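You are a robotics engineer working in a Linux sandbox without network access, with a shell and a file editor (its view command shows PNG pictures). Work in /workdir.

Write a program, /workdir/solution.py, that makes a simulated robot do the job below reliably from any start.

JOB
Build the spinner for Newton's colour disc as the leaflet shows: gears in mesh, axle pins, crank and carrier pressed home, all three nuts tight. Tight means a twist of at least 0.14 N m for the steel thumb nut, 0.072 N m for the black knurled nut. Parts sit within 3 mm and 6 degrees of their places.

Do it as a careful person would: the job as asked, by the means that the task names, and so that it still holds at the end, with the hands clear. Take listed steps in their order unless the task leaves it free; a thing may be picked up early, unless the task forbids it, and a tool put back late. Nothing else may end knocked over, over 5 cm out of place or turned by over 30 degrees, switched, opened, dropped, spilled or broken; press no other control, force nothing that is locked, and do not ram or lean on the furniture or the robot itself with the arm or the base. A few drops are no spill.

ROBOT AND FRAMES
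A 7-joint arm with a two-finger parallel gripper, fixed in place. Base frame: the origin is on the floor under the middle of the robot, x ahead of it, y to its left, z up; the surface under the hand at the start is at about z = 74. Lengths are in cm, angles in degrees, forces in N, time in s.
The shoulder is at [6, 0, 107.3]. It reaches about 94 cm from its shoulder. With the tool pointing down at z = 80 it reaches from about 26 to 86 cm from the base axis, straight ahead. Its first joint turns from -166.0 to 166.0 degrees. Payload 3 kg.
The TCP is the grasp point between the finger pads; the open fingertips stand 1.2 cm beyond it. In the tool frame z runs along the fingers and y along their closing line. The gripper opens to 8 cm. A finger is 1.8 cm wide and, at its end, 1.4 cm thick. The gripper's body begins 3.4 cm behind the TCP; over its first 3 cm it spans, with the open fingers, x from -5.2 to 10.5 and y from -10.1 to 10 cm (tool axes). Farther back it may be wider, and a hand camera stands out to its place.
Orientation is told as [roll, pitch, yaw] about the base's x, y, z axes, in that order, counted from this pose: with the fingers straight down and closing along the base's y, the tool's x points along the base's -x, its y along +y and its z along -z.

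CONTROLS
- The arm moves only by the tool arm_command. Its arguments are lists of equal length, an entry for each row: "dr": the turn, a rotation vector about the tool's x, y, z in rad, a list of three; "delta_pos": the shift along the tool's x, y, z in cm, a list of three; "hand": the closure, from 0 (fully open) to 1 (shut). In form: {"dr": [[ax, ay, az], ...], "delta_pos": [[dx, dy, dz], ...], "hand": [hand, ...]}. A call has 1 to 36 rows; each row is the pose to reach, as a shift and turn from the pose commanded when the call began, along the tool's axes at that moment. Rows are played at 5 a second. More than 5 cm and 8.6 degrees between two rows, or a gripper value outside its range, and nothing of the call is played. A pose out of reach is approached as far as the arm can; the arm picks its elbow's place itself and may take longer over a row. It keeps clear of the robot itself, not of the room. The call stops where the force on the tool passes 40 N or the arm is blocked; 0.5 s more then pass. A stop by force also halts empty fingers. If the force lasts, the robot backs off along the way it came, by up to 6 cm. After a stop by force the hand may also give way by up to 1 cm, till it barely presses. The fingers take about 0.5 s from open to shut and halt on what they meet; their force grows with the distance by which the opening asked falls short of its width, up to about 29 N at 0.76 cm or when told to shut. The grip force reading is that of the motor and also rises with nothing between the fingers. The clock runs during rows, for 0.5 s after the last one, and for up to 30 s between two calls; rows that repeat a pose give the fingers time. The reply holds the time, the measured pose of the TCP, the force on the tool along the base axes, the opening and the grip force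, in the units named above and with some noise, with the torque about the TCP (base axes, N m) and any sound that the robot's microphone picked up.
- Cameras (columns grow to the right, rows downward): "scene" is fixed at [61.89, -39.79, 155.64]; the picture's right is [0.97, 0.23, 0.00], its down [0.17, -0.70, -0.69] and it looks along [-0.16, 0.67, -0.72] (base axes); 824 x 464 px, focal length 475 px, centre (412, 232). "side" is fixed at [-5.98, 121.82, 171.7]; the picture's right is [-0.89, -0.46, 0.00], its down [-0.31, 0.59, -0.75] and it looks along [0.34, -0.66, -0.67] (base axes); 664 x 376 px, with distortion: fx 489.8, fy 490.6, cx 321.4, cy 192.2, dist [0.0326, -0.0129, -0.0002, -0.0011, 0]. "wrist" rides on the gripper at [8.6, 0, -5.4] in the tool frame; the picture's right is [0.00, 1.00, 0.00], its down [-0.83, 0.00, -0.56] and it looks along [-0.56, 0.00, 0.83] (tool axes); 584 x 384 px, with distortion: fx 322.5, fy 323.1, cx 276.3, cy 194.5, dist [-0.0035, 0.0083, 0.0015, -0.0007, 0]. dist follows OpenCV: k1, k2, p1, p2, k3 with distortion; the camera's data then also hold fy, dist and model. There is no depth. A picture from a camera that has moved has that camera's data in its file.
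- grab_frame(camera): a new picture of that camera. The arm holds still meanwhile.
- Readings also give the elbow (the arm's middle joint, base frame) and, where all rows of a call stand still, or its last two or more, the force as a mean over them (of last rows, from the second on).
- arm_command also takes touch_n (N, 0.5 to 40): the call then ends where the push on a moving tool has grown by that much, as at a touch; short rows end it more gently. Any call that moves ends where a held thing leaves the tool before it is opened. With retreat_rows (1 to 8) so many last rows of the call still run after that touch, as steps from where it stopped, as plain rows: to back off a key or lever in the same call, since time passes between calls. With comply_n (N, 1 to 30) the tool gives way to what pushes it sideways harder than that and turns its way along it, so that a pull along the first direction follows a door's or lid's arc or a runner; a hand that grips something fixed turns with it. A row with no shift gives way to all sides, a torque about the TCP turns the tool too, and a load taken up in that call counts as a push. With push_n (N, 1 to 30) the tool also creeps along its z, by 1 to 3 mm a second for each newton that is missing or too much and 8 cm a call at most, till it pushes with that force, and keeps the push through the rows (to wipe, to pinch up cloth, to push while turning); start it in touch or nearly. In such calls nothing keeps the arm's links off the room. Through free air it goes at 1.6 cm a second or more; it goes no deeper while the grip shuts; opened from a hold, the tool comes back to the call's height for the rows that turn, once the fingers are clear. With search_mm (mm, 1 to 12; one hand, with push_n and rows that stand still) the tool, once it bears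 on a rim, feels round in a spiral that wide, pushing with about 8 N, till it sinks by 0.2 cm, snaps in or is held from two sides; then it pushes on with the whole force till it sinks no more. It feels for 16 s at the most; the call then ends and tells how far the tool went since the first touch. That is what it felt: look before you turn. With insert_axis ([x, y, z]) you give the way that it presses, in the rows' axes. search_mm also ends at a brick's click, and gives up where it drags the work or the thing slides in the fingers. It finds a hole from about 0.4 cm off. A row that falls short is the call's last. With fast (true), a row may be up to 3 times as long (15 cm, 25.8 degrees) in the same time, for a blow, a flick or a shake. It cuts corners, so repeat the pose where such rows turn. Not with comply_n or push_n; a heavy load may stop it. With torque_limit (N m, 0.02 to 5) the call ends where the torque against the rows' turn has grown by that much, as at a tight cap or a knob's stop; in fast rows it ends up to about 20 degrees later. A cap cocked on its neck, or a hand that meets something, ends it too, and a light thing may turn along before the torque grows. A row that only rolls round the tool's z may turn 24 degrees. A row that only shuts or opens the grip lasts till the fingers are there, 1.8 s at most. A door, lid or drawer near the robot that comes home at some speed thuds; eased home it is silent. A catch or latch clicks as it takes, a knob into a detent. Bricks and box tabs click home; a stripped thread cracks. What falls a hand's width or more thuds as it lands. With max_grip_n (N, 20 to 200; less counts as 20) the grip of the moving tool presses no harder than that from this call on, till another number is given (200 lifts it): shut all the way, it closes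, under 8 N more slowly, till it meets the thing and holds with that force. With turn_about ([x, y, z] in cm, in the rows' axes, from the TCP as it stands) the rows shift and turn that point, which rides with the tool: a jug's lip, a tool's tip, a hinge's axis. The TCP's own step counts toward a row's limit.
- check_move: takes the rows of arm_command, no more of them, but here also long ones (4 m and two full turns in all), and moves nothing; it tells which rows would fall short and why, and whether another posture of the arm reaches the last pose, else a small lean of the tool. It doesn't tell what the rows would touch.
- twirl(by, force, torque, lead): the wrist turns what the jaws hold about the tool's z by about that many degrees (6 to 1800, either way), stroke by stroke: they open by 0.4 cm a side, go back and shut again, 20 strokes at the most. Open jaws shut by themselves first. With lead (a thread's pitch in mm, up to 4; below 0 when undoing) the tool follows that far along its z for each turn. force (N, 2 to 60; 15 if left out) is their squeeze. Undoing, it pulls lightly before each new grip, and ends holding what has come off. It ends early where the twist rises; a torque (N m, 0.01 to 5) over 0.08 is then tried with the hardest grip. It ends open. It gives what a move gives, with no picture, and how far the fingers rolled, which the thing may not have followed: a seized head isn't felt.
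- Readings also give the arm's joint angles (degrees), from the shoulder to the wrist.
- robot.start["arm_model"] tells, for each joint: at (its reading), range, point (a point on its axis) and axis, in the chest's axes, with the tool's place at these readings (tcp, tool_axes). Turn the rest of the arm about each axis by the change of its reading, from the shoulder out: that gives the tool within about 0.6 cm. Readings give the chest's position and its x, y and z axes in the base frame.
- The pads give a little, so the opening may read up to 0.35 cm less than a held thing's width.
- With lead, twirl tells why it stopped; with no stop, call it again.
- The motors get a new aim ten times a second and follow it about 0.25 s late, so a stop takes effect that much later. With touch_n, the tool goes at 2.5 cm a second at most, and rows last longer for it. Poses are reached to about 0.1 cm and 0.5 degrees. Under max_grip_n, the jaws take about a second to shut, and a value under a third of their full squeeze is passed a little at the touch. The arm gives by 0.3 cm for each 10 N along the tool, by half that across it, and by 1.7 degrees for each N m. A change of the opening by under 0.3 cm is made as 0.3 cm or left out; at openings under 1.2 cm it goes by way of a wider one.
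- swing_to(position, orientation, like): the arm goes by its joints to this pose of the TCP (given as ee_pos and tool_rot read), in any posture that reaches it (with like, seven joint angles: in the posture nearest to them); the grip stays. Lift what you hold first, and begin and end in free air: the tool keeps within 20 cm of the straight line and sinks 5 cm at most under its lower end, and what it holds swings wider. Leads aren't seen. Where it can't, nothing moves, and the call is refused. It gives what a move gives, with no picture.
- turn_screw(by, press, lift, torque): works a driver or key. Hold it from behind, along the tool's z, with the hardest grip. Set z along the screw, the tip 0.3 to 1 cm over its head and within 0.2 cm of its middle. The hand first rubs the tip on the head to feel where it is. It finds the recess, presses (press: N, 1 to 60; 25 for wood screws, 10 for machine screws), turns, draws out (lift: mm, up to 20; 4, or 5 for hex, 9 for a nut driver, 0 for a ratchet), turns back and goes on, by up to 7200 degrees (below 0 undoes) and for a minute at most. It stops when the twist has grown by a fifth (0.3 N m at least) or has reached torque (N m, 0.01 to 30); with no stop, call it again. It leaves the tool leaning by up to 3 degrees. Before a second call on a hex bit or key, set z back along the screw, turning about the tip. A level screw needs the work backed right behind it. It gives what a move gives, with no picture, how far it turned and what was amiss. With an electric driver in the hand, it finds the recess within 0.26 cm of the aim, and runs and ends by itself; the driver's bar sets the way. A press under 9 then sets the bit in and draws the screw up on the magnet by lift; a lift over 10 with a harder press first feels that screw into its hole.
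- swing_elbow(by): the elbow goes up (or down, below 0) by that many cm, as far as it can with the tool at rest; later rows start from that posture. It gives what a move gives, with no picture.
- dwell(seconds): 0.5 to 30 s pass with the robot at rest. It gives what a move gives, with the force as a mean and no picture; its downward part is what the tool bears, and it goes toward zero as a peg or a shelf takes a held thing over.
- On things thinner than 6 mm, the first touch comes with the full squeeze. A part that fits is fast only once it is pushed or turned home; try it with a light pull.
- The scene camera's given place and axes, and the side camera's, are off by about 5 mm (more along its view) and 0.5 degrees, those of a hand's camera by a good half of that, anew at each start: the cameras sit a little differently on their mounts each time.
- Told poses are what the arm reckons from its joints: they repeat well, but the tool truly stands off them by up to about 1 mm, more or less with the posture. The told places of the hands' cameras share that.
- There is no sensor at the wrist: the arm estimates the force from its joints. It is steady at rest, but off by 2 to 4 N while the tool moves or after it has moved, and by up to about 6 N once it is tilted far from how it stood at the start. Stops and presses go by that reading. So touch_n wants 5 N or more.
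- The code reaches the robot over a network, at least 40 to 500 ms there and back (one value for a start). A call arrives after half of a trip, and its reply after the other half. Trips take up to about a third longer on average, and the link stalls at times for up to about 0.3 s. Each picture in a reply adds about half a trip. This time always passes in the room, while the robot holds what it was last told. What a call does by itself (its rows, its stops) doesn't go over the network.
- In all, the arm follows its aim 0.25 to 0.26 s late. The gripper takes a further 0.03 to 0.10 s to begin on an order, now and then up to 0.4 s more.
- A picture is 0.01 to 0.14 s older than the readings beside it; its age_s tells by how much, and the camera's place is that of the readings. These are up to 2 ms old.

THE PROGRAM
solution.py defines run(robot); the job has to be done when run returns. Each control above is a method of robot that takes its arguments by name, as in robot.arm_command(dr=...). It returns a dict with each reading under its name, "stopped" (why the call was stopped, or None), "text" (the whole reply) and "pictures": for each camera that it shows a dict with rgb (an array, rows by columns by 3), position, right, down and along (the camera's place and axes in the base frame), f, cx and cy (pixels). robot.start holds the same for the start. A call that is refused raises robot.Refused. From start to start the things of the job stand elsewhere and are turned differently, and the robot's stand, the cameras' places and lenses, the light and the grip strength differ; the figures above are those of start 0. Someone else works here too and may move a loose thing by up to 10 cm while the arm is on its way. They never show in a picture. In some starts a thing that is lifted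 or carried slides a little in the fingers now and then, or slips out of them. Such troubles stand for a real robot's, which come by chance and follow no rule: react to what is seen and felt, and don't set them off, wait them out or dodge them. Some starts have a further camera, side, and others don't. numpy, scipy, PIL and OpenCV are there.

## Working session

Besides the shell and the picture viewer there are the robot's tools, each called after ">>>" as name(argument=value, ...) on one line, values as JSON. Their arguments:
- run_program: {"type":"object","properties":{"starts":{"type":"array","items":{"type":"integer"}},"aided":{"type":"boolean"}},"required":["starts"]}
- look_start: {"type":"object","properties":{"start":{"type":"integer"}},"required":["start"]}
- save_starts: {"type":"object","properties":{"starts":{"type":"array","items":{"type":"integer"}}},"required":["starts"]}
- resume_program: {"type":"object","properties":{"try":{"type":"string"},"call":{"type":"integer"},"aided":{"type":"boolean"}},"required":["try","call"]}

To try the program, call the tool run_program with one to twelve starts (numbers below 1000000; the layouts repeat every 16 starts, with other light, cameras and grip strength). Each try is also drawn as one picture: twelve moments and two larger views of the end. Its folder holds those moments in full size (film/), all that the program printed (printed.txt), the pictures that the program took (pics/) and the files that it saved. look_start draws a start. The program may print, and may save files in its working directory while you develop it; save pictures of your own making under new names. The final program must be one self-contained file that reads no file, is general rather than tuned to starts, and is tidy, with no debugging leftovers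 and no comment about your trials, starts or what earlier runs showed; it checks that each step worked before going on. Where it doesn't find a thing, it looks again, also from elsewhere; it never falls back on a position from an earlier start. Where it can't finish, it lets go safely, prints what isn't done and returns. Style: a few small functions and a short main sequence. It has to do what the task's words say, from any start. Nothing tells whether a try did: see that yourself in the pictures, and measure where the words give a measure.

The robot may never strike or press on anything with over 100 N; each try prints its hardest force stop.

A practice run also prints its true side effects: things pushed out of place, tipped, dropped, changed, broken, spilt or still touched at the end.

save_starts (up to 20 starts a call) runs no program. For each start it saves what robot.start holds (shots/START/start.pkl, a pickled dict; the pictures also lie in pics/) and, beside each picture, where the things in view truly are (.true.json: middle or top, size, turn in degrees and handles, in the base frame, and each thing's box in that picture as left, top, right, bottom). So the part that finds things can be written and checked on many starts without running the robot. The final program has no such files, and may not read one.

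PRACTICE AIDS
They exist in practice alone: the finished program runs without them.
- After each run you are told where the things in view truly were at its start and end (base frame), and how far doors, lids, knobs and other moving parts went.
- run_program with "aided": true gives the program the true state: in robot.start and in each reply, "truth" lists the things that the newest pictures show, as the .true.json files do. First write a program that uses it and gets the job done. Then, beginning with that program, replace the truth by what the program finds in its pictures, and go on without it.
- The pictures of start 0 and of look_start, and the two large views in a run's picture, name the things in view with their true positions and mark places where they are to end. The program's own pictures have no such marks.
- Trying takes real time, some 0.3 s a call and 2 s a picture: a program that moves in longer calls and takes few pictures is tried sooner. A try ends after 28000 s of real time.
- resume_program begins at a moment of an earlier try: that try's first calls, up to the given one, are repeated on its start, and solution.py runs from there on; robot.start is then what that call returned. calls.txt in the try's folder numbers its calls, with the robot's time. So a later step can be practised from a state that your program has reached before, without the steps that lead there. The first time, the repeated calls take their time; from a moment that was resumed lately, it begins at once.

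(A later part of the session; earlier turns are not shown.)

>>> run_program(starts=[144,145,146,149,151,152,153,154,155,156,157,159])

```text
start 144: the program ran to its end; ended at 1411 s after 611 calls; force stops 0; side effects: none; picture: runs/032_start144/film.png
truly, at the start (base frame, cm): spinner base middle [54.6, 34.7, 78.6], turned 38.0 degrees; pillar middle [66.0, 16.7, 78.5], turned -148.0 degrees; flanged bush middle [72.4, 6.6, 76.9], turned -148.0 degrees; pillar middle [69.2, 11.6, 78.5], turned -148.0 degrees; flanged bush middle [75.6, 1.5, 76.9], turned -148.0 degrees; orange spacer middle [24.5, 51.1, 76.7], turned -137.0 degrees; crank spindle middle [22.5, 64.3, 79.1], turned -47.0 degrees; disc spindle middle [26.9, 42.3, 78.7], turned -32.0 degrees; blue double gear middle [34.1, 51.9, 77.9], turned -47.0 degrees; yellow double gear middle [29.0, 58.8, 77.9], turned -47.0 degrees; bridge bar middle [36.7, 65.9, 77.5], turned -47.0 degrees; colour disc middle [83.1, 10.3, 77.8], turned -148.0 degrees; axle pin middle [16.3, 59.9, 78.0], turned -137.0 degrees; steel thumb nut middle [60.5, 13.2, 76.9], turned -148.0 degrees; axle pin middle [20.4, 55.5, 78.0], turned -137.0 degrees; steel thumb nut middle [63.7, 8.1, 76.9], turned -148.0 degrees
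truly, at the end (base frame, cm): spinner base middle [54.6, 34.7, 78.6], turned 38.0 degrees; pillar middle [63.2, 41.5, 79.0], turned -119.0 degrees; flanged bush middle [59.4, 38.5, 82.1], turned -141.0 degrees; pillar middle [46.0, 27.9, 79.0], turned -150.0 degrees; flanged bush middle [49.9, 30.9, 82.0], turned -143.0 degrees; orange spacer middle [53.0, 33.4, 78.4], turned -163.0 degrees; crank spindle middle [49.8, 30.9, 79.6], turned -103.0 degrees; disc spindle middle [59.4, 38.4, 79.7], turned -109.0 degrees; blue double gear middle [56.2, 36.0, 78.9], turned 87.0 degrees; yellow double gear middle [53.1, 33.4, 79.9], turned -120.0 degrees; bridge bar middle [54.6, 34.7, 81.6], turned -142.0 degrees; colour disc middle [59.4, 38.4, 85.7], turned 150.0 degrees; axle pin middle [53.0, 33.4, 78.5], turned -156.0 degrees; steel thumb nut middle [63.2, 41.5, 82.6], turned -157.0 degrees; axle pin middle [56.2, 35.9, 78.5], turned -175.0 degrees; steel thumb nut middle [46.0, 27.8, 82.6], turned -178.0 degrees
All parts are fitted and the three nuts are tight.

start 145: the program ran to its end; ended at 1331 s after 663 calls; force stops 2, the hardest at 110 N; side effects: none; picture: runs/032_start145/film.png
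truly, at the start (base frame, cm): spinner base middle [56.6, 41.0, 78.6], turned -121.0 degrees; pillar middle [67.8, 24.1, 78.5], turned -123.0 degrees; flanged bush middle [77.8, 17.5, 76.9], turned -123.0 degrees; pillar middle [72.8, 20.8, 78.5], turned -123.0 degrees; flanged bush middle [82.9, 14.2, 76.9], turned -123.0 degrees; orange spacer middle [26.1, 54.4, 76.7], turned -131.0 degrees; crank spindle middle [22.8, 67.3, 79.1], turned -41.0 degrees; disc spindle middle [31.0, 50.1, 79.1], turned -41.0 degrees; blue double gear middle [35.5, 56.1, 77.9], turned -41.0 degrees; yellow double gear middle [29.8, 62.5, 77.9], turned -41.0 degrees; bridge bar middle [36.8, 70.3, 77.5], turned -41.0 degrees; colour disc middle [86.0, 25.3, 77.8], turned -123.0 degrees; axle pin middle [17.1, 62.4, 78.0], turned -131.0 degrees; steel thumb nut middle [64.2, 18.7, 76.9], turned -123.0 degrees; axle pin middle [21.6, 58.4, 78.0], turned -131.0 degrees; steel thumb nut middle [69.3, 15.4, 76.9], turned -123.0 degrees
truly, at the end (base frame, cm): spinner base middle [56.5, 41.1, 78.6], turned -121.0 degrees; pillar middle [50.9, 31.7, 79.0], turned -106.0 degrees; flanged bush middle [53.5, 35.9, 82.0], turned -99.0 degrees; pillar middle [62.2, 50.5, 79.0], turned -106.0 degrees; flanged bush middle [59.7, 46.3, 82.1], turned -120.0 degrees; orange spacer middle [57.6, 42.8, 78.4], turned -159.0 degrees; crank spindle middle [59.7, 46.3, 79.7], turned -107.0 degrees; disc spindle middle [53.4, 35.9, 79.7], turned -137.0 degrees; blue double gear middle [55.5, 39.3, 78.9], turned -64.0 degrees; yellow double gear middle [57.5, 42.8, 79.9], turned -103.0 degrees; bridge bar middle [56.6, 41.1, 81.6], turned -121.0 degrees; colour disc middle [53.4, 35.9, 85.7], turned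 163.0 degrees; axle pin middle [57.5, 42.8, 78.5], turned -140.0 degrees; steel thumb nut middle [50.8, 31.7, 82.6], turned -132.0 degrees; axle pin middle [55.5, 39.3, 78.5], turned -170.0 degrees; steel thumb nut middle [62.2, 50.5, 82.6], turned -135.0 degrees
At 265 s: the yellow gear is not home.
At 963 s: the carrier is not home.
All parts are fitted and the three nuts are tight.

start 146: the program ran to its end; ended at 1409 s after 657 calls; force stops 0; side effects: none; picture: runs/032_start146/film.png
truly, at the start (base frame, cm): spinner base middle [53.8, 58.3, 78.6], turned 60.0 degrees; pillar middle [60.6, 35.5, 78.5], turned -146.0 degrees; flanged bush middle [67.3, 25.6, 76.9], turned -146.0 degrees; pillar middle [64.0, 30.6, 78.5], turned -146.0 degrees; flanged bush middle [70.7, 20.6, 76.9], turned -146.0 degrees; orange spacer middle [16.5, 66.8, 76.7], turned -139.0 degrees; crank spindle middle [14.8, 80.0, 79.1], turned -49.0 degrees; disc spindle middle [12.0, 65.1, 78.7], turned -13.0 degrees; blue double gear middle [26.1, 67.3, 77.9], turned -49.0 degrees; yellow double gear middle [21.2, 74.3, 77.9], turned -49.0 degrees; bridge bar middle [29.1, 81.2, 77.5], turned -49.0 degrees; colour disc middle [77.8, 29.7, 77.8], turned -146.0 degrees; axle pin middle [8.6, 75.8, 78.0], turned -139.0 degrees; steel thumb nut middle [55.2, 31.9, 76.9], turned -146.0 degrees; axle pin middle [12.5, 71.3, 78.0], turned -139.0 degrees; steel thumb nut middle [58.6, 26.9, 76.9], turned -146.0 degrees
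truly, at the end (base frame, cm): spinner base middle [48.7, 51.1, 78.6], turned 57.0 degrees; pillar middle [54.6, 60.4, 79.0], turned -123.0 degrees; flanged bush middle [52.1, 56.3, 82.1], turned -121.0 degrees; pillar middle [42.7, 41.9, 79.0], turned -152.0 degrees; flanged bush middle [45.4, 46.1, 82.0], turned -145.0 degrees; crank spindle middle [45.4, 46.1, 79.6], turned -98.0 degrees; disc spindle middle [52.0, 56.2, 79.7], turned -104.0 degrees; blue double gear middle [49.7, 52.8, 78.9], turned 85.0 degrees; yellow double gear middle [47.7, 49.4, 79.9], turned -131.0 degrees; bridge bar middle [48.7, 51.1, 81.6], turned -123.0 degrees; colour disc middle [52.1, 56.3, 85.7], turned 139.0 degrees; axle pin middle [47.6, 49.4, 78.5], turned 143.0 degrees; steel thumb nut middle [54.6, 60.4, 82.6], turned 132.0 degrees; axle pin middle [49.7, 52.8, 78.5], turned -168.0 degrees; steel thumb nut middle [42.7, 41.9, 82.6], turned -140.0 degrees; red crank middle [44.4, 44.6, 85.2], turned 57.0 degrees
All parts are fitted and the three nuts are tight.

start 149: the program ran to its end; ended at 1271 s after 617 calls; force stops 0; side effects: none; picture: runs/032_start149/film.png
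truly, at the start (base frame, cm): spinner base middle [47.3, 53.9, 78.6], turned -58.0 degrees; pillar middle [58.0, 29.1, 78.5], turned -144.0 degrees; flanged bush middle [65.1, 19.4, 76.9], turned -144.0 degrees; pillar middle [61.5, 24.2, 78.5], turned -144.0 degrees; flanged bush middle [68.6, 14.5, 76.9], turned -144.0 degrees; orange spacer middle [20.1, 65.9, 76.7], turned -126.0 degrees; crank spindle middle [15.6, 78.4, 79.1], turned -36.0 degrees; disc spindle middle [25.4, 62.1, 79.1], turned -36.0 degrees; blue double gear middle [29.4, 68.5, 77.9], turned -36.0 degrees; yellow double gear middle [23.1, 74.2, 77.9], turned -36.0 degrees; bridge bar middle [29.2, 82.8, 77.5], turned -36.0 degrees; colour disc middle [75.4, 23.8, 77.8], turned -144.0 degrees; axle pin middle [10.4, 72.9, 78.0], turned -126.0 degrees; steel thumb nut middle [52.8, 25.3, 76.9], turned -144.0 degrees; axle pin middle [15.3, 69.4, 78.0], turned -126.0 degrees; steel thumb nut middle [56.3, 20.4, 76.9], turned -144.0 degrees
truly, at the end (base frame, cm): spinner base middle [47.2, 53.9, 78.6], turned -58.0 degrees; pillar middle [53.1, 44.6, 79.0], turned -112.0 degrees; flanged bush middle [50.5, 48.9, 82.1], turned -79.0 degrees; pillar middle [41.4, 63.3, 79.0], turned -95.0 degrees; flanged bush middle [44.1, 59.0, 82.0], turned -58.0 degrees; crank spindle middle [44.1, 59.1, 79.7], turned -45.0 degrees; disc spindle middle [50.5, 48.8, 79.7], turned -121.0 degrees; blue double gear middle [48.4, 52.2, 78.9], turned -7.0 degrees; yellow double gear middle [46.1, 55.6, 79.9], turned -37.0 degrees; bridge bar middle [47.3, 53.9, 81.6], turned -58.0 degrees; colour disc middle [50.6, 48.9, 85.7], turned 154.0 degrees; axle pin middle [46.2, 55.6, 78.5], turned -134.0 degrees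; steel thumb nut middle [53.1, 44.6, 82.6], turned -68.0 degrees; axle pin middle [48.3, 52.2, 78.5], turned -167.0 degrees; steel thumb nut middle [41.4, 63.2, 82.6], turned -70.0 degrees; red crank middle [43.1, 60.5, 85.2], turned -57.0 degrees
All parts are fitted and the three nuts are tight.

start 151: the program ran to its end; ended at 1971 s after 806 calls; force stops 0; side effects: none; picture: runs/032_start151/film.png
truly, at the start (base frame, cm): spinner base middle [41.9, 38.6, 78.6], turned 18.0 degrees; pillar middle [59.0, 18.6, 78.5], turned -120.0 degrees; flanged bush middle [69.4, 12.7, 76.9], turned -120.0 degrees; pillar middle [64.2, 15.7, 78.5], turned -120.0 degrees; flanged bush middle [74.7, 9.7, 76.9], turned -120.0 degrees; orange spacer middle [14.5, 55.7, 76.7], turned -138.0 degrees; crank spindle middle [12.6, 68.9, 79.1], turned -48.0 degrees; disc spindle middle [18.9, 50.9, 79.1], turned -48.0 degrees; blue double gear middle [24.1, 56.3, 77.9], turned -48.0 degrees; yellow double gear middle [19.1, 63.2, 77.9], turned -48.0 degrees; bridge bar middle [26.9, 70.3, 77.5], turned -48.0 degrees; colour disc middle [77.1, 21.0, 77.8], turned -120.0 degrees; axle pin middle [6.4, 64.5, 78.0], turned -138.0 degrees; steel thumb nut middle [55.8, 13.0, 76.9], turned -120.0 degrees; axle pin middle [10.5, 60.1, 78.0], turned -138.0 degrees; steel thumb nut middle [61.0, 10.0, 76.9], turned -120.0 degrees
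truly, at the end (base frame, cm): spinner base middle [41.9, 38.5, 78.6], turned 17.0 degrees; pillar middle [52.5, 41.9, 79.0], turned -118.0 degrees; flanged bush middle [47.7, 40.4, 82.1], turned -154.0 degrees; pillar middle [31.5, 35.3, 79.0], turned -148.0 degrees; flanged bush middle [36.1, 36.7, 82.1], turned -163.0 degrees; orange spacer middle [40.0, 37.9, 78.4], turned 166.0 degrees; crank spindle middle [36.1, 36.7, 79.6], turned 94.0 degrees; disc spindle middle [47.7, 40.4, 79.6], turned -179.0 degrees; blue double gear middle [43.9, 39.2, 78.9], turned 73.0 degrees; yellow double gear middle [40.0, 37.9, 79.9], turned -170.0 degrees; bridge bar middle [41.9, 38.5, 81.6], turned -163.0 degrees; colour disc middle [47.7, 40.3, 85.7], turned 166.0 degrees; axle pin middle [40.0, 37.9, 78.5], turned 104.0 degrees; steel thumb nut middle [52.4, 41.8, 82.6], turned -176.0 degrees; axle pin middle [43.9, 39.2, 78.5], turned 167.0 degrees; steel thumb nut middle [31.4, 35.2, 82.6], turned -179.0 degrees
At 285 s: the arm was stopped on its way: stopped in row 10: the held thing left the tool; the commanded pose is now the measured one.
At 702 s: the place is out of reach.
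At 1680 s: the arm was stopped on its way: stopped in row 9: the held thing left the tool; the commanded pose is now the measured one.
All parts are fitted and the three nuts are tight.

start 152: the program ran to its end; ended at 29 s after 15 calls; force stops 0; side effects: none; picture: runs/032_start152/film.png
truly, at the start (base frame, cm): spinner base middle [60.3, 55.2, 78.6], turned -132.0 degrees; pillar middle [72.1, 27.7, 78.5], turned -119.0 degrees; flanged bush middle [82.5, 21.8, 76.9], turned -119.0 degrees; pillar middle [77.3, 24.8, 78.5], turned -119.0 degrees; flanged bush middle [87.8, 18.9, 76.9], turned -119.0 degrees; orange spacer middle [30.8, 64.4, 76.7], turned -130.0 degrees; crank spindle middle [27.3, 77.2, 79.1], turned -40.0 degrees; disc spindle middle [32.7, 57.3, 78.7], turned 89.0 degrees; blue double gear middle [40.2, 66.2, 77.9], turned -40.0 degrees; yellow double gear middle [34.4, 72.5, 77.9], turned -40.0 degrees; bridge bar middle [41.2, 80.5, 77.5], turned -40.0 degrees; colour disc middle [90.1, 30.2, 77.8], turned -119.0 degrees; axle pin middle [21.7, 72.1, 78.0], turned -130.0 degrees; steel thumb nut middle [68.9, 22.1, 76.9], turned -119.0 degrees; axle pin middle [26.2, 68.2, 78.0], turned -130.0 degrees; steel thumb nut middle [74.1, 19.1, 76.9], turned -119.0 degrees
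truly, at the end (base frame, cm): spinner base middle [60.3, 55.2, 78.6], turned -132.0 degrees; pillar middle [72.1, 27.7, 78.5], turned -119.0 degrees; flanged bush middle [82.5, 21.8, 76.9], turned -119.0 degrees; pillar middle [77.3, 24.8, 78.5], turned -119.0 degrees; flanged bush middle [87.8, 18.9, 76.9], turned -119.0 degrees; orange spacer middle [30.8, 64.4, 76.7], turned -130.0 degrees; crank spindle middle [27.3, 77.2, 79.1], turned -40.0 degrees; disc spindle middle [32.7, 57.3, 78.7], turned 89.0 degrees; blue double gear middle [40.2, 66.2, 77.9], turned -40.0 degrees; yellow double gear middle [34.4, 72.5, 77.9], turned -40.0 degrees; bridge bar middle [41.2, 80.5, 77.5], turned -40.0 degrees; colour disc middle [90.1, 30.2, 77.8], turned -119.0 degrees; axle pin middle [21.7, 72.1, 78.0], turned -130.0 degrees; steel thumb nut middle [68.9, 22.1, 76.9], turned -119.0 degrees; axle pin middle [26.2, 68.2, 78.0], turned -130.0 degrees; steel thumb nut middle [74.1, 19.1, 76.9], turned -119.0 degrees
Not done: a move was refused: it found no way there; nothing moved. Still to fit: axle pin, axle pin, disc spindle, spacer, blue gear, yellow gear, crank spindle, pillar, pillar, bridge, bush, bush, thumb nut, thumb nut, crank, carrier, colour disc, black nut

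start 153: the program ran to its end; ended at 1374 s after 638 calls; force stops 0; side effects: none; picture: runs/032_start153/film.png
truly, at the start (base frame, cm): spinner base middle [67.8, 37.0, 78.6], turned 59.0 degrees; pillar middle [78.0, 19.2, 78.5], turned -153.0 degrees; flanged bush middle [83.4, 8.5, 76.9], turned -153.0 degrees; pillar middle [80.7, 13.9, 78.5], turned -153.0 degrees; flanged bush middle [86.2, 3.2, 76.9], turned -153.0 degrees; orange spacer middle [39.6, 46.1, 76.7], turned -110.0 degrees; crank spindle middle [31.8, 56.9, 79.1], turned -20.0 degrees; disc spindle middle [37.5, 42.2, 78.7], turned -14.0 degrees; blue double gear middle [47.8, 51.1, 77.9], turned -20.0 degrees; yellow double gear middle [40.2, 54.9, 77.9], turned -20.0 degrees; bridge bar middle [43.8, 64.8, 77.5], turned -20.0 degrees; colour disc middle [94.4, 11.3, 77.8], turned -153.0 degrees; axle pin middle [28.3, 50.2, 78.0], turned -110.0 degrees; steel thumb nut middle [72.2, 16.2, 76.9], turned -153.0 degrees; axle pin middle [34.0, 48.2, 78.0], turned -110.0 degrees; steel thumb nut middle [74.9, 10.9, 76.9], turned -153.0 degrees
truly, at the end (base frame, cm): spinner base middle [64.8, 34.6, 78.6], turned 55.0 degrees; pillar middle [71.2, 43.5, 79.0], turned -118.0 degrees; flanged bush middle [68.4, 39.5, 82.1], turned -132.0 degrees; pillar middle [58.4, 25.6, 79.0], turned -134.0 degrees; flanged bush middle [61.4, 29.6, 82.1], turned -124.0 degrees; orange spacer middle [63.6, 33.0, 78.4], turned -144.0 degrees; crank spindle middle [61.3, 29.6, 79.7], turned 95.0 degrees; disc spindle middle [68.3, 39.5, 79.6], turned -102.0 degrees; blue double gear middle [66.1, 36.2, 78.9], turned -43.0 degrees; yellow double gear middle [63.6, 33.0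, 79.9], turned -152.0 degrees; bridge bar middle [64.8, 34.6, 81.6], turned -126.0 degrees; colour disc middle [68.3, 39.5, 85.7], turned -121.0 degrees; axle pin middle [63.6, 32.9, 78.5], turned -141.0 degrees; steel thumb nut middle [71.2, 43.5, 82.6], turned -142.0 degrees; axle pin middle [66.0, 36.2, 78.5], turned 172.0 degrees; steel thumb nut middle [58.4, 25.6, 82.6], turned -140.0 degrees
All parts are fitted and the three nuts are tight.

start 154: the program ran to its end; ended at 1427 s after 603 calls; force stops 1, the hardest at 54 N; side effects: none; picture: runs/032_start154/film.png
truly, at the start (base frame, cm): spinner base middle [54.9, 46.9, 78.6], turned -54.0 degrees; pillar middle [60.7, 20.0, 78.5], turned -129.0 degrees; flanged bush middle [70.0, 12.5, 76.9], turned -129.0 degrees; pillar middle [65.4, 16.2, 78.5], turned -129.0 degrees; flanged bush middle [74.7, 8.7, 76.9], turned -129.0 degrees; orange spacer middle [21.8, 60.5, 76.7], turned -138.0 degrees; crank spindle middle [20.0, 73.7, 79.1], turned -48.0 degrees; disc spindle middle [26.1, 55.6, 79.1], turned -48.0 degrees; blue double gear middle [31.4, 61.0, 77.9], turned -48.0 degrees; yellow double gear middle [26.5, 68.0, 77.9], turned -48.0 degrees; bridge bar middle [34.3, 75.0, 77.5], turned -48.0 degrees; colour disc middle [78.9, 19.4, 77.8], turned -129.0 degrees; axle pin middle [13.8, 69.4, 78.0], turned -138.0 degrees; steel thumb nut middle [56.6, 15.0, 76.9], turned -129.0 degrees; axle pin middle [17.8, 65.0, 78.0], turned -138.0 degrees; steel thumb nut middle [61.3, 11.2, 76.9], turned -129.0 degrees
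truly, at the end (base frame, cm): spinner base middle [54.8, 46.7, 78.6], turned -55.0 degrees; pillar middle [61.1, 37.7, 79.0], turned -122.0 degrees; flanged bush middle [58.4, 41.9, 82.0], turned -77.0 degrees; pillar middle [48.5, 55.8, 79.0], turned -92.0 degrees; flanged bush middle [51.4, 51.8, 82.1], turned -55.0 degrees; orange spacer middle [53.7, 48.4, 78.4], turned 169.0 degrees; crank spindle middle [51.3, 51.8, 79.7], turned -67.0 degrees; disc spindle middle [58.3, 41.8, 79.7], turned -175.0 degrees; blue double gear middle [56.0, 45.1, 78.9], turned 8.0 degrees; yellow double gear middle [53.6, 48.3, 79.9], turned -66.0 degrees; bridge bar middle [54.8, 46.8, 81.6], turned -55.0 degrees; colour disc middle [58.3, 41.9, 85.7], turned 136.0 degrees; axle pin middle [53.7, 48.4, 78.5], turned 151.0 degrees; steel thumb nut middle [61.1, 37.7, 82.6], turned -70.0 degrees; axle pin middle [56.0, 45.1, 78.5], turned -179.0 degrees; steel thumb nut middle [48.5, 55.8, 82.6], turned -67.0 degrees
All parts are fitted and the three nuts are tight.

start 155: the program ran to its end; ended at 1669 s after 668 calls; force stops 0; side effects: none; picture: runs/032_start155/film.png
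truly, at the start (base frame, cm): spinner base middle [62.1, 37.1, 78.6], turned -148.0 degrees; pillar middle [61.3, 12.4, 78.5], turned -132.0 degrees; flanged bush middle [70.2, 4.3, 76.9], turned -132.0 degrees; pillar middle [65.8, 8.3, 78.5], turned -132.0 degrees; flanged bush middle [74.7, 0.3, 76.9], turned -132.0 degrees; orange spacer middle [19.6, 50.9, 76.7], turned -127.0 degrees; crank spindle middle [15.3, 63.5, 79.1], turned -37.0 degrees; disc spindle middle [44.6, 51.8, 75.2], turned -168.0 degrees; blue double gear middle [28.9, 53.3, 77.9], turned -37.0 degrees; yellow double gear middle [22.7, 59.2, 77.9], turned -37.0 degrees; bridge bar middle [29.0, 67.6, 77.5], turned -37.0 degrees; colour disc middle [79.5, 10.8, 77.8], turned -132.0 degrees; axle pin middle [10.0, 58.1, 78.0], turned -127.0 degrees; steel thumb nut middle [57.0, 7.6, 76.9], turned -132.0 degrees; axle pin middle [14.8, 54.5, 78.0], turned -127.0 degrees; steel thumb nut middle [61.4, 3.5, 76.9], turned -132.0 degrees
truly, at the end (base frame, cm): spinner base middle [62.1, 37.1, 78.6], turned -148.0 degrees; pillar middle [52.8, 31.2, 79.0], turned -104.0 degrees; flanged bush middle [57.1, 34.0, 82.1], turned -162.0 degrees; pillar middle [71.4, 43.1, 79.0], turned -133.0 degrees; flanged bush middle [67.3, 40.4, 82.0], turned -147.0 degrees; orange spacer middle [63.8, 38.3, 78.4], turned -165.0 degrees; crank spindle middle [67.3, 40.4, 79.7], turned -107.0 degrees; disc spindle middle [57.0, 33.9, 79.7], turned -57.0 degrees; blue double gear middle [60.4, 36.0, 78.9], turned -86.0 degrees; yellow double gear middle [63.8, 38.3, 79.9], turned -132.0 degrees; bridge bar middle [62.1, 37.2, 81.6], turned -148.0 degrees; colour disc middle [57.1, 34.0, 85.7], turned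 155.0 degrees; axle pin middle [63.8, 38.2, 78.5], turned -163.0 degrees; steel thumb nut middle [52.8, 31.2, 82.6], turned -164.0 degrees; axle pin middle [60.4, 36.0, 78.5], turned 180.0 degrees; steel thumb nut middle [71.4, 43.0, 82.6], turned -161.0 degrees
At 786 s: the bush is not home.
All parts are fitted and the three nuts are tight.

start 156: the program ran to its end; ended at 1611 s after 737 calls; force stops 0; side effects: none; picture: runs/032_start156/film.png
truly, at the start (base frame, cm): spinner base middle [58.9, 47.7, 78.6], turned 76.0 degrees; pillar middle [69.7, 26.8, 78.5], turned -142.0 degrees; flanged bush middle [77.0, 17.3, 76.9], turned -142.0 degrees; pillar middle [73.3, 22.1, 78.5], turned -142.0 degrees; flanged bush middle [80.7, 12.6, 76.9], turned -142.0 degrees; orange spacer middle [27.7, 61.5, 76.7], turned -149.0 degrees; crank spindle middle [28.3, 74.8, 79.1], turned -59.0 degrees; disc spindle middle [10.2, 66.0, 75.2], turned -54.0 degrees; blue double gear middle [37.2, 60.3, 77.9], turned -59.0 degrees; yellow double gear middle [33.6, 68.1, 77.9], turned -59.0 degrees; bridge bar middle [42.6, 73.5, 77.5], turned -59.0 degrees; colour disc middle [87.3, 22.0, 77.8], turned -142.0 degrees; axle pin middle [21.4, 71.8, 78.0], turned -149.0 degrees; steel thumb nut middle [64.5, 22.9, 76.9], turned -142.0 degrees; axle pin middle [24.5, 66.6, 78.0], turned -149.0 degrees; steel thumb nut middle [68.2, 18.1, 76.9], turned -142.0 degrees
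truly, at the end (base frame, cm): spinner base middle [57.2, 45.2, 78.6], turned 71.0 degrees; pillar middle [60.9, 55.6, 79.0], turned -117.0 degrees; flanged bush middle [59.3, 51.0, 82.1], turned -122.0 degrees; pillar middle [53.6, 34.9, 79.0], turned -116.0 degrees; flanged bush middle [55.3, 39.5, 82.0], turned -108.0 degrees; crank spindle middle [55.3, 39.5, 79.7], turned 72.0 degrees; disc spindle middle [59.3, 51.0, 79.7], turned 106.0 degrees; blue double gear middle [58.0, 47.1, 78.9], turned -83.0 degrees; yellow double gear middle [56.5, 43.4, 79.9], turned -163.0 degrees; bridge bar middle [57.3, 45.2, 81.6], turned -109.0 degrees; colour disc middle [59.4, 51.0, 85.7], turned -43.0 degrees; axle pin middle [56.6, 43.4, 78.5], turned 157.0 degrees; steel thumb nut middle [60.8, 55.6, 82.6], turned -124.0 degrees; axle pin middle [57.9, 47.1, 78.5], turned -173.0 degrees; steel thumb nut middle [53.6, 34.8, 82.6], turned -126.0 degrees; red crank middle [54.8, 37.8, 85.2], turned 72.0 degrees
At 500 s: the yellow gear is not home.
All parts are fitted and the three nuts are tight.

start 157: the program ran to its end; ended at 1456 s after 667 calls; force stops 0; side effects: none; picture: runs/032_start157/film.png
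truly, at the start (base frame, cm): spinner base middle [69.1, 44.1, 78.6], turned -151.0 degrees; pillar middle [70.2, 21.9, 78.5], turned -134.0 degrees; flanged bush middle [78.8, 13.6, 76.9], turned -134.0 degrees; pillar middle [74.5, 17.7, 78.5], turned -134.0 degrees; flanged bush middle [83.2, 9.4, 76.9], turned -134.0 degrees; orange spacer middle [33.2, 57.6, 76.7], turned -138.0 degrees; crank spindle middle [31.5, 70.8, 79.1], turned -48.0 degrees; disc spindle middle [34.4, 49.6, 78.7], turned 167.0 degrees; blue double gear middle [42.8, 58.1, 77.9], turned -48.0 degrees; yellow double gear middle [37.9, 65.1, 77.9], turned -48.0 degrees; bridge bar middle [45.7, 72.1, 77.5], turned -48.0 degrees; colour disc middle [88.3, 19.8, 77.8], turned -134.0 degrees; axle pin middle [25.2, 66.6, 78.0], turned -138.0 degrees; steel thumb nut middle [65.7, 17.2, 76.9], turned -134.0 degrees; axle pin middle [29.2, 62.1, 78.0], turned -138.0 degrees; steel thumb nut middle [70.0, 13.0, 76.9], turned -134.0 degrees
truly, at the end (base frame, cm): spinner base middle [60.3, 38.5, 78.6], turned -149.0 degrees; pillar middle [50.9, 32.8, 79.0], turned -126.0 degrees; flanged bush middle [55.1, 35.3, 82.0], turned -174.0 degrees; pillar middle [69.7, 44.2, 79.0], turned -156.0 degrees; flanged bush middle [65.5, 41.6, 82.0], turned -152.0 degrees; orange spacer middle [62.0, 39.5, 78.4], turned -167.0 degrees; crank spindle middle [65.5, 41.6, 79.6], turned -108.0 degrees; disc spindle middle [55.1, 35.3, 79.6], turned 74.0 degrees; blue double gear middle [58.6, 37.3, 78.9], turned -93.0 degrees; yellow double gear middle [62.0, 39.5, 79.9], turned -131.0 degrees; bridge bar middle [60.3, 38.4, 81.6], turned -149.0 degrees; colour disc middle [55.1, 35.3, 85.7], turned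 148.0 degrees; axle pin middle [62.0, 39.5, 78.5], turned -164.0 degrees; steel thumb nut middle [50.9, 32.8, 82.6], turned -163.0 degrees; axle pin middle [58.6, 37.4, 78.5], turned 177.0 degrees; steel thumb nut middle [69.7, 44.1, 82.6], turned -162.0 degrees
All parts are fitted and the three nuts are tight.

start 159: the program ran to its end; ended at 1841 s after 725 calls; force stops 0; side effects: none; picture: runs/032_start159/film.png
truly, at the start (base frame, cm): spinner base middle [55.2, 45.5, 78.6], turned -97.0 degrees; pillar middle [63.3, 17.8, 78.5], turned -123.0 degrees; flanged bush middle [73.4, 11.3, 76.9], turned -123.0 degrees; pillar middle [68.4, 14.5, 78.5], turned -123.0 degrees; flanged bush middle [78.4, 8.0, 76.9], turned -123.0 degrees; orange spacer middle [25.1, 61.0, 76.7], turned -142.0 degrees; crank spindle middle [24.2, 74.2, 79.1], turned -52.0 degrees; disc spindle middle [21.0, 45.2, 75.0], turned -59.0 degrees; blue double gear middle [34.7, 60.9, 77.9], turned -52.0 degrees; yellow double gear middle [30.2, 68.2, 77.9], turned -52.0 degrees; bridge bar middle [38.5, 74.7, 77.5], turned -52.0 degrees; colour disc middle [81.5, 19.1, 77.8], turned -123.0 degrees; axle pin middle [17.7, 70.4, 78.0], turned -142.0 degrees; steel thumb nut middle [59.8, 12.4, 76.9], turned -123.0 degrees; axle pin middle [21.4, 65.7, 78.0], turned -142.0 degrees; steel thumb nut middle [64.8, 9.1, 76.9], turned -123.0 degrees
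truly, at the end (base frame, cm): spinner base middle [55.0, 45.5, 78.6], turned -97.0 degrees; pillar middle [53.7, 34.6, 79.0], turned -97.0 degrees; flanged bush middle [54.3, 39.5, 82.1], turned -103.0 degrees; pillar middle [56.4, 56.5, 79.0], turned -82.0 degrees; flanged bush middle [55.8, 51.5, 82.0], turned -97.0 degrees; crank spindle middle [55.8, 51.6, 79.7], turned -85.0 degrees; disc spindle middle [54.3, 39.5, 79.7], turned 126.0 degrees; blue double gear middle [54.8, 43.5, 78.9], turned -40.0 degrees; yellow double gear middle [55.2, 47.5, 79.9], turned -105.0 degrees; bridge bar middle [55.0, 45.5, 81.6], turned -97.0 degrees; colour disc middle [54.3, 39.5, 85.7], turned 153.0 degrees; axle pin middle [55.2, 47.5, 78.5], turned 139.0 degrees; steel thumb nut middle [53.7, 34.6, 82.6], turned -111.0 degrees; axle pin middle [54.8, 43.5, 78.5], turned -146.0 degrees; steel thumb nut middle [56.4, 56.4, 82.6], turned -110.0 degrees; red crank middle [56.1, 53.3, 85.2], turned -97.0 degrees
At 222 s: the part does not enter.
All parts are fitted and the three nuts are tight.
```

```bash
cd /workdir; md5sum solution.py; ls runs/032_start145 runs/032_start152 runs/032_start152/pics | head -60; cat runs/032_start152/calls.txt; cat runs/032_start152/printed.txt; grep -v "s arm_command$\|s grab_frame$" runs/032_start145/calls.txt | head -40
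```

```text
6bd40a946b11216d7854208cedd9591c  solution.py
runs/032_start145:
calls.txt
film
film.png
pics
printed.txt
solution.py

runs/032_start152:
calls.txt
film
film.png
pics
printed.txt
solution.py

runs/032_start152/pics:
000_scene.json
000_scene.png
000_side.json
000_side.png
000_wrist.json
000_wrist.png
003_wrist.json
003_wrist.png
005_wrist.json
005_wrist.png
008_wrist.json
008_wrist.png
010_wrist.json
010_wrist.png
013_wrist.json
013_wrist.png
019_wrist.json
019_wrist.png
1 5.4 s arm_command
2 5.5 s grab_frame
3 8.8 s arm_command
4 8.9 s grab_frame
5 12.3 s arm_command
6 12.5 s grab_frame
7 15.9 s arm_command
8 16.0 s grab_frame
9 22.0 s arm_command
10 22.2 s grab_frame
11 26.2 s arm_command
12 27.4 s arm_command
13 29.0 s arm_command
14 29.2 s grab_frame
Not done: a move was refused: it found no way there; nothing moved. Still to fit: axle pin, axle pin, disc spindle, spacer, blue gear, yellow gear, crank spindle, pillar, pillar, bridge, bush, bush, thumb nut, thumb nut, crank, carrier, colour disc, black nut
319 585.2 s twirl
321 655.5 s twirl
323 678.1 s twirl
325 690.4 s twirl
347 780.3 s twirl
349 850.2 s twirl
351 872.9 s twirl
353 884.6 s twirl
```

View /workdir/runs/032_start152/film.png

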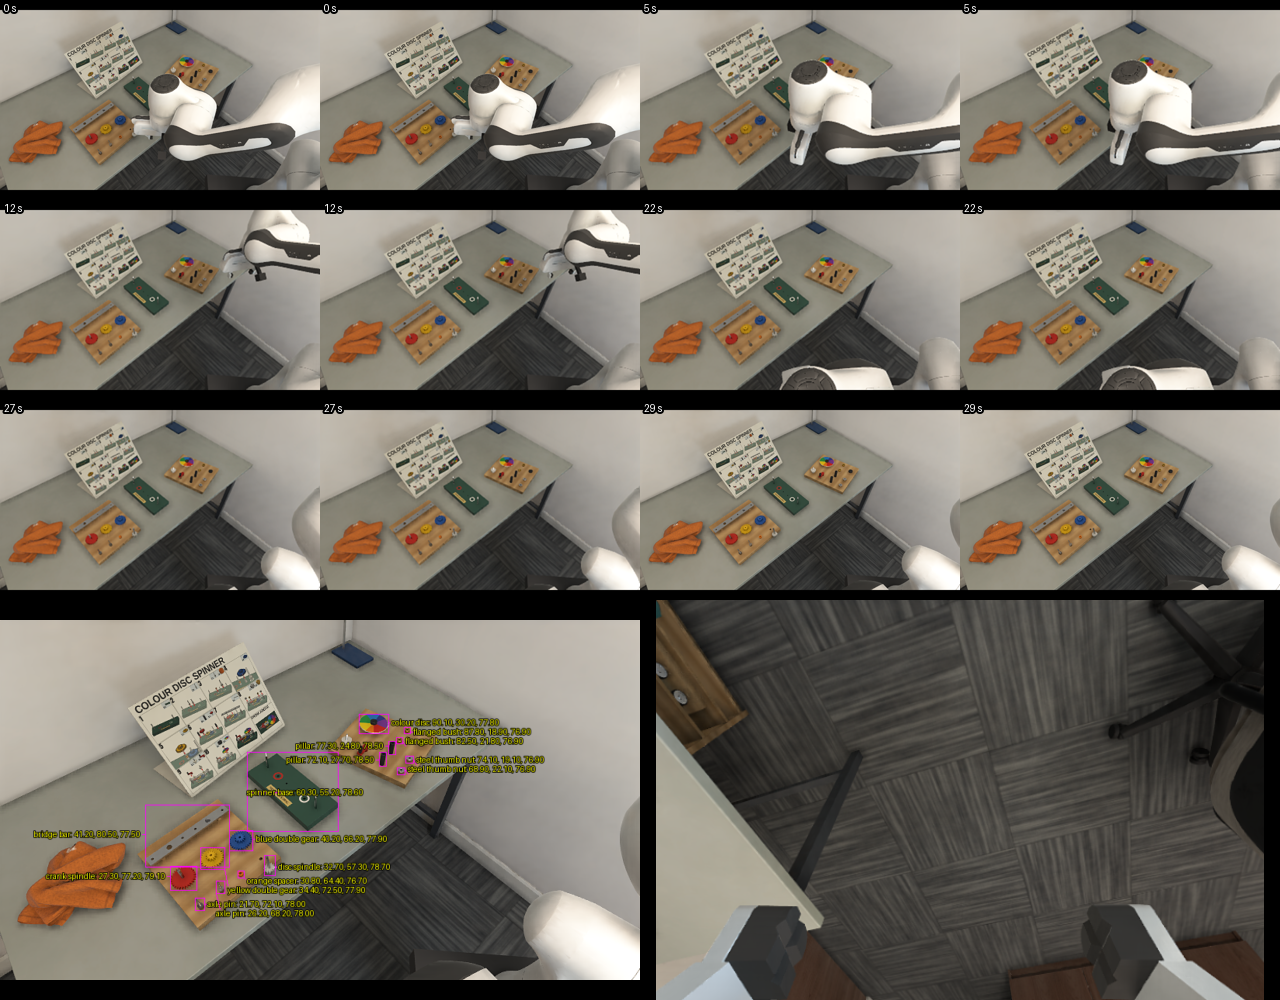

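View /workdir/runs/032_start145/film.png

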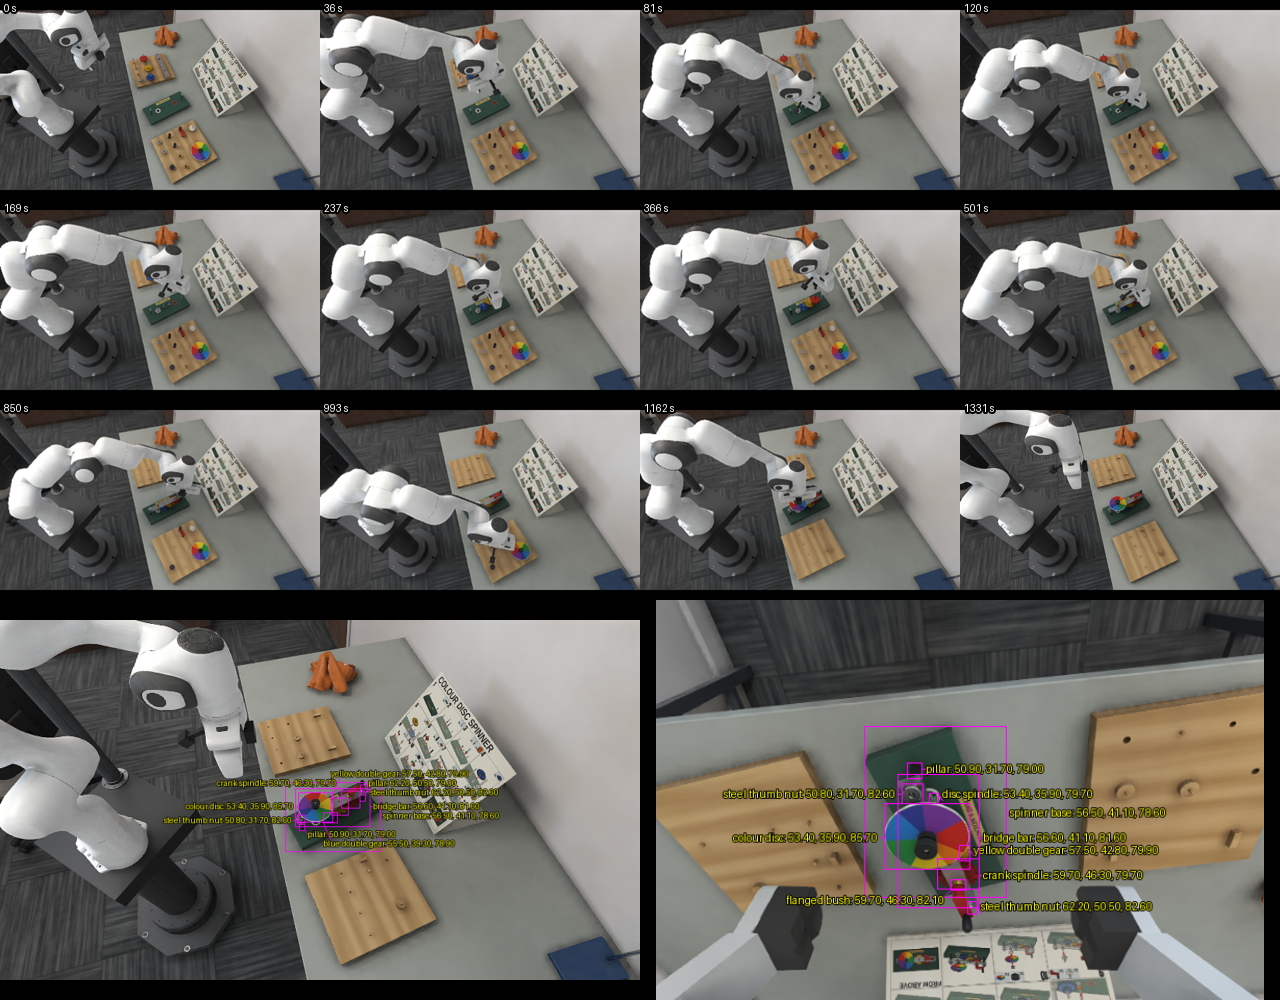

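```bash
cd /workdir && ls runs/032_start145/film; awk '{printf "%s:%s%s ", $1, $2, ($4=="grab_frame"?"G":($4=="twirl"?"T":""))} END{print ""}' runs/032_start145/calls.txt | fold -w 220; cat replay.py | head -50
```

```text
00_0s.png
01_36s.png
02_81s.png
03_120s.png
04_169s.png
05_237s.png
06_366s.png
07_501s.png
08_850s.png
09_993s.png
10_1162s.png
11_1331s.png
1:5.3 2:5.4G 3:8.7 4:8.8G 5:12.0 6:12.1G 7:18.5 8:18.6G 9:20.2 10:20.3G 11:23.9 12:24.0G 13:25.8 14:25.9G 15:29.5 16:29.6G 17:32.4 18:32.5G 19:35.6 20:35.6G 21:48.0 22:48.0G 23:53.5 24:53.5G 25:57.9 26:58.0G 27:60.3 28:6
2.6 29:63.6 30:65.0 31:69.7 32:69.7G 33:71.8 34:73.2 35:74.0 36:74.8 37:75.5 38:76.3 39:79.3 40:81.3 41:83.2 42:84.2 43:85.0 44:86.2 45:87.3 46:87.4G 47:91.3 48:91.4G 49:93.6 50:96.0 51:96.8 52:97.6 53:98.4 54:99.1 55:10
0.2 56:101.5 57:106.8 58:106.9G 59:109.0 60:110.4 61:111.2 62:113.7 63:115.7 64:117.7 65:118.7 66:120.1 67:121.3 68:122.6 69:122.7G 70:125.4 71:125.4G 72:127.6 73:129.9 74:130.7 75:131.6 76:132.3 77:133.3 78:134.7 79:138
.3 80:138.4G 81:140.3 82:141.9 83:142.7 84:143.5 85:144.3 86:145.2 87:148.2 88:149.2 89:150.3 90:151.3 91:151.4G 92:155.0 93:155.1G 94:157.2 95:159.6 96:160.3 97:161.2 98:161.9 99:162.7 100:163.7 101:165.1 102:169.2 103:
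169.9 104:170.0G 105:172.0 106:173.5 107:174.3 108:175.1 109:176.0 110:176.8 111:181.6 112:182.6 113:183.8 114:184.9 115:185.0G 116:186.8 117:186.8G 118:189.5 119:189.6G 120:191.7 121:194.1 122:194.9 123:195.7 124:196.4 
125:197.4 126:198.8 127:202.2 128:202.3G 129:204.8 130:206.4 131:207.2 132:211.8 133:212.9 134:214.1 135:215.1 136:215.2G 137:217.2 138:217.3G 139:220.3 140:220.4G 141:222.5 142:224.9 143:225.7 144:226.7 145:228.1 146:23
2.3 147:232.4G 148:234.8 149:236.4 150:237.2 151:240.9 152:244.9 153:246.0 154:250.0 155:251.2 156:255.2 157:256.4 158:260.4 159:261.6 160:262.6 161:263.8 162:265.2 163:265.3G 164:267.4 165:268.6 166:269.4 167:272.2 168:
274.6 169:275.4 170:276.2 171:277.1 172:278.4 173:279.4 174:280.6 175:282.1 176:282.2G 177:284.4 178:284.5G 179:288.0 180:288.1G 181:290.3 182:292.7 183:293.7 184:295.1 185:300.2 186:300.3G 187:302.7 188:304.5 189:305.3 
190:306.1 191:306.9 192:307.7 193:310.4 194:311.4 195:312.6 196:314.1 197:314.1G 198:317.7 199:317.8G 200:320.0 201:322.4 202:323.3 203:324.1 204:325.1 205:326.4 206:329.3 207:329.4G 208:331.2 209:332.8 210:333.6 211:334
.4 212:335.1 213:335.9 214:337.5 215:345.1 216:346.3 217:347.3 218:348.6 219:350.1 220:350.2G 221:352.9 222:353.0G 223:355.9 224:358.2 225:359.2 226:360.6 227:364.4 228:364.5G 229:366.2 230:366.3G 231:368.1 232:369.7 233
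:372.4 234:377.3 235:378.4 236:379.4 237:380.6 238:381.6 239:381.7G 240:385.5 241:385.6G 242:388.6 243:390.9 244:391.9 245:393.3 246:397.9 247:397.9G 248:399.9 249:400.0G 250:401.9 251:403.4 252:404.2 253:405.0 254:405.8
 255:406.6 256:408.9 257:413.5 258:414.7 259:415.7 260:416.9 261:417.9 262:417.9G 263:422.0 264:422.0G 265:425.2 266:427.6 267:428.6 268:430.0 269:434.0 270:434.1G 271:435.8 272:437.4 273:441.0 274:448.4 275:449.6 276:45
1.6 277:453.6 278:454.6 279:456.0 280:457.1 281:458.1 282:458.2G 283:461.5 284:461.6G 285:463.6 286:466.0 287:466.8 288:467.8 289:469.2 290:473.8 291:473.9G 292:475.6 293:477.2 294:477.9 295:478.7 296:479.5 297:483.3 298
:493.4 299:494.6 300:496.6 301:498.6 302:499.5 303:500.9 304:502.2 305:503.7 306:503.8G 307:507.3 308:507.4G 309:510.4 310:512.8 311:513.5 312:514.5 313:515.9 314:518.9 315:519.0G 316:520.9 317:522.5 318:524.4 319:585.2T
 320:585.9 321:655.5T 322:656.4 323:678.1T 324:678.8 325:690.4T 326:691.6 327:692.8 328:693.8 329:693.9G 330:696.8 331:696.9G 332:700.1 333:702.5 334:703.5 335:704.9 336:709.3 337:709.3G 338:711.0 339:711.1G 340:713.0 34
1:714.6 342:715.4 343:716.2 344:716.9 345:717.7 346:719.7 347:780.3T 348:781.1 349:850.2T 350:850.9 351:872.9T 352:873.7 353:884.6T 354:885.4 355:886.6 356:887.6 357:887.7G 358:893.2 359:893.2G 360:895.9 361:898.3 362:89
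9.3 363:900.7 364:904.3 365:904.4G 366:906.3 367:907.9 368:908.7 369:909.5 370:910.4 371:911.2 372:914.0 373:915.9 374:916.9 375:918.3 376:919.5 377:920.5 378:920.6G 379:925.8 380:925.9G 381:928.0 382:930.4 383:931.2 384
:932.0 385:932.9 386:934.3 387:937.8 388:937.8G 389:939.6 390:941.2 391:942.0 392:942.8 393:943.6 394:944.3 395:946.2 396:948.2 397:950.1 398:952.1 399:954.1 400:956.1 401:958.1 402:959.2 403:960.7 404:961.9 405:962.8 40
6:962.9G 407:964.0 408:965.2 409:966.2 410:968.4 411:970.8 412:971.6 413:972.4 414:973.2 415:974.0 416:975.0 417:976.3 418:978.3 419:980.3 420:981.2 421:982.6 422:983.8 423:985.3 424:985.4G 425:988.2 426:988.3G 427:991.1
 428:993.5 429:994.2 430:995.1 431:995.9 432:996.7 433:997.7 434:1000.9 435:1001.9 436:1003.0 437:1004.2 438:1007.8 439:1007.9G 440:1012.9 441:1013.0G 442:1015.1 443:1017.5 444:1018.2 445:1019.0 446:1019.8 447:1020.6 448
:1021.6 449:1023.0 450:1026.8 451:1026.9G 452:1029.0 453:1029.1G 454:1030.8 455:1032.4 456:1033.2 457:1034.0 458:1037.6 459:1038.6 460:1039.8 461:1040.8 462:1040.8G 463:1044.3 464:1044.4G 465:1047.3 466:1049.7 467:1050.4
 468:1051.2 469:1052.2 470:1053.6 471:1057.7 472:1057.8G 473:1059.7 474:1059.8G 475:1061.5 476:1063.0 477:1064.0 478:1064.7 479:1065.5 480:1066.3 481:1068.5 482:1069.8 483:1070.6 484:1072.6 485:1073.4 486:1074.2 487:1075
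.2 488:1076.6 489:1079.0 490:1081.2 491:1081.9 492:1082.9 493:1083.7 494:1085.7 495:1087.7 496:1088.5 497:1089.3 498:1090.1 499:1091.0 500:1092.4 501:1094.6 502:1096.8 503:1097.6 504:1098.6 505:1099.4 506:1101.4 507:1103
.3 508:1104.1 509:1104.9 510:1105.9 511:1106.9 512:1108.2 513:1110.4 514:1112.6 515:1113.4 516:1114.4 517:1115.2 518:1117.2 519:1119.1 520:1119.9 521:1120.7 522:1121.5 523:1122.3 524:1123.3 525:1124.7 526:1126.8 527:1129
.0 528:1129.8 529:1130.6 530:1131.4 531:1133.4 532:1135.4 533:1136.2 534:1137.0 535:1137.8 536:1138.8 537:1140.2 538:1142.3 539:1144.8 540:1145.7 541:1146.7 542:1147.5 543:1149.5 544:1151.4 545:1152.2 546:1153.0 547:1153
.8 548:1154.7 549:1155.6 550:1157.0 551:1159.2 552:1161.4 553:1162.2 554:1163.2 555:1164.0 556:1165.9 557:1167.9 558:1168.7 559:1169.5 560:1170.3 561:1171.3 562:1172.7 563:1174.8 564:1177.0 565:1177.8 566:1178.8 567:1179
.6 568:1181.5 569:1183.5 570:1184.3 571:1185.1 572:1186.1 573:1187.5 574:1189.7 575:1191.8 576:1192.6 577:1193.6 578:1194.4 579:1196.4 580:1198.3 581:1199.1 582:1200.0 583:1200.7 584:1201.5 585:1202.5 586:1203.9 587:1206
.1 588:1208.3 589:1209.1 590:1210.0 591:1210.8 592:1212.8 593:1214.8 594:1215.6 595:1216.4 596:1217.2 597:1218.2 598:1219.5 599:1221.7 600:1223.9 601:1224.7 602:1225.7 603:1226.5 604:1228.5 605:1230.5 606:1231.3 607:1232
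.1 608:1233.0 609:1234.5 610:1235.8 611:1242.6 612:1245.8 613:1246.7 614:1247.9 615:1250.3 616:1251.3 617:1252.5 618:1253.9 619:1254.6 620:1256.6 621:1257.4 622:1258.3 623:1259.7 624:1261.1 625:1267.5 626:1268.8 627:1271
.6 628:1272.7 629:1273.7 630:1274.7 631:1275.5 632:1276.5 633:1277.7 634:1279.2 635:1279.2G 636:1281.2 637:1281.3G 638:1287.0 639:1289.4 640:1290.3 641:1291.2 642:1292.2 643:1296.6 644:1297.6 645:1298.8 646:1300.3 647:13
02.2 648:1302.2G 649:1308.7 650:1308.8G 651:1310.8 652:1313.2 653:1314.1 654:1314.9 655:1315.9 656:1319.2 657:1320.2 658:1321.4 659:1322.6 660:1326.3 661:1326.4G 662:1330.4 663:1330.5G 
"""dev: replays the pictures of a run through the present src, with a kinematic arm. replay.py RUN [last picture]"""
import sys,pickle,time
from dv import *
import dv
Ro=Rotation
class Stop(Exception): pass
class Robot:
    class Refused(Exception): pass
    def __init__(s,run,last=10**9):
        d=glob.glob(f'/workdir/runs/{run}*')[0]; n=int(d.split('start')[-1])
        s.start=dict(pickle.load(open(f'/workdir/shots/{n}/start.pkl','rb')))
        s.p=np.array(s.start['ee_pos'],float); s.A=Ro.from_euler('xyz',s.start['tool_rot'],degrees=True).as_matrix()@FINGERS_DOWN; s.op=8.; s.pics=calls_pics(run); s.k=0; s.last=last
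    def rep(s,stopped=None,text=''):
        return {'ee_pos':s.p.tolist(),'tool_rot':Ro.from_matrix(s.A@FINGERS_DOWN).as_euler('xyz',degrees=True).tolist(),'wrist_force':[0,0,0],'wrist_torque':[0,0,0],'opening':s.op,'stopped':stopped,'text':text,'time_s':0,'joint angles':[]}
    def arm_command(s,dr,delta_pos,hand,**o):
        s.p=s.p+s.A@np.array(delta_pos[-1]); s.A=s.A@Ro.from_rotvec(dr[-1]).as_matrix(); s.op=max(8*(1-hand[-1]),0.75)
        return s.rep()
    def check_move(s,**o): return {'text':'every row is in reach'}
    def grab_frame(s,camera):
        if s.k>=len(s.pics) or s.pics[s.k][0]>s.last: raise Stop
        c,f=s.pics[s.k]; s.k+=1; p=pic(f); tcp,T=tcp_of(View(p)); off=np.linalg.norm(tcp-s.p)
        print(f'[#{c} {f.split("/")[-1][:3]}'+(f' OFF {off:.1f}' if off>0.7 else '')+']',end=' ')
        return {'pictures':{'wrist':p}}
dv.SAID=lambda arm:''
def replay(run,last=10**9):
    bench=Bench(Robot(run,last))
    try:
        survey(bench); calibrate(bench); take_stock(bench)
    except (Stop,Trouble,Mishap) as e: print('END',repr(e))
    return bench
if __name__=='__main__':
    b=replay(sys.argv[1],*map(int,sys.argv[2:])); pickle.dump(dict(mount=b.arm.mount,places=[b.places[p] for p in PLATES]),open(f'/workdir/v/rp_{sys.argv[1]}.pkl','wb'))
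```

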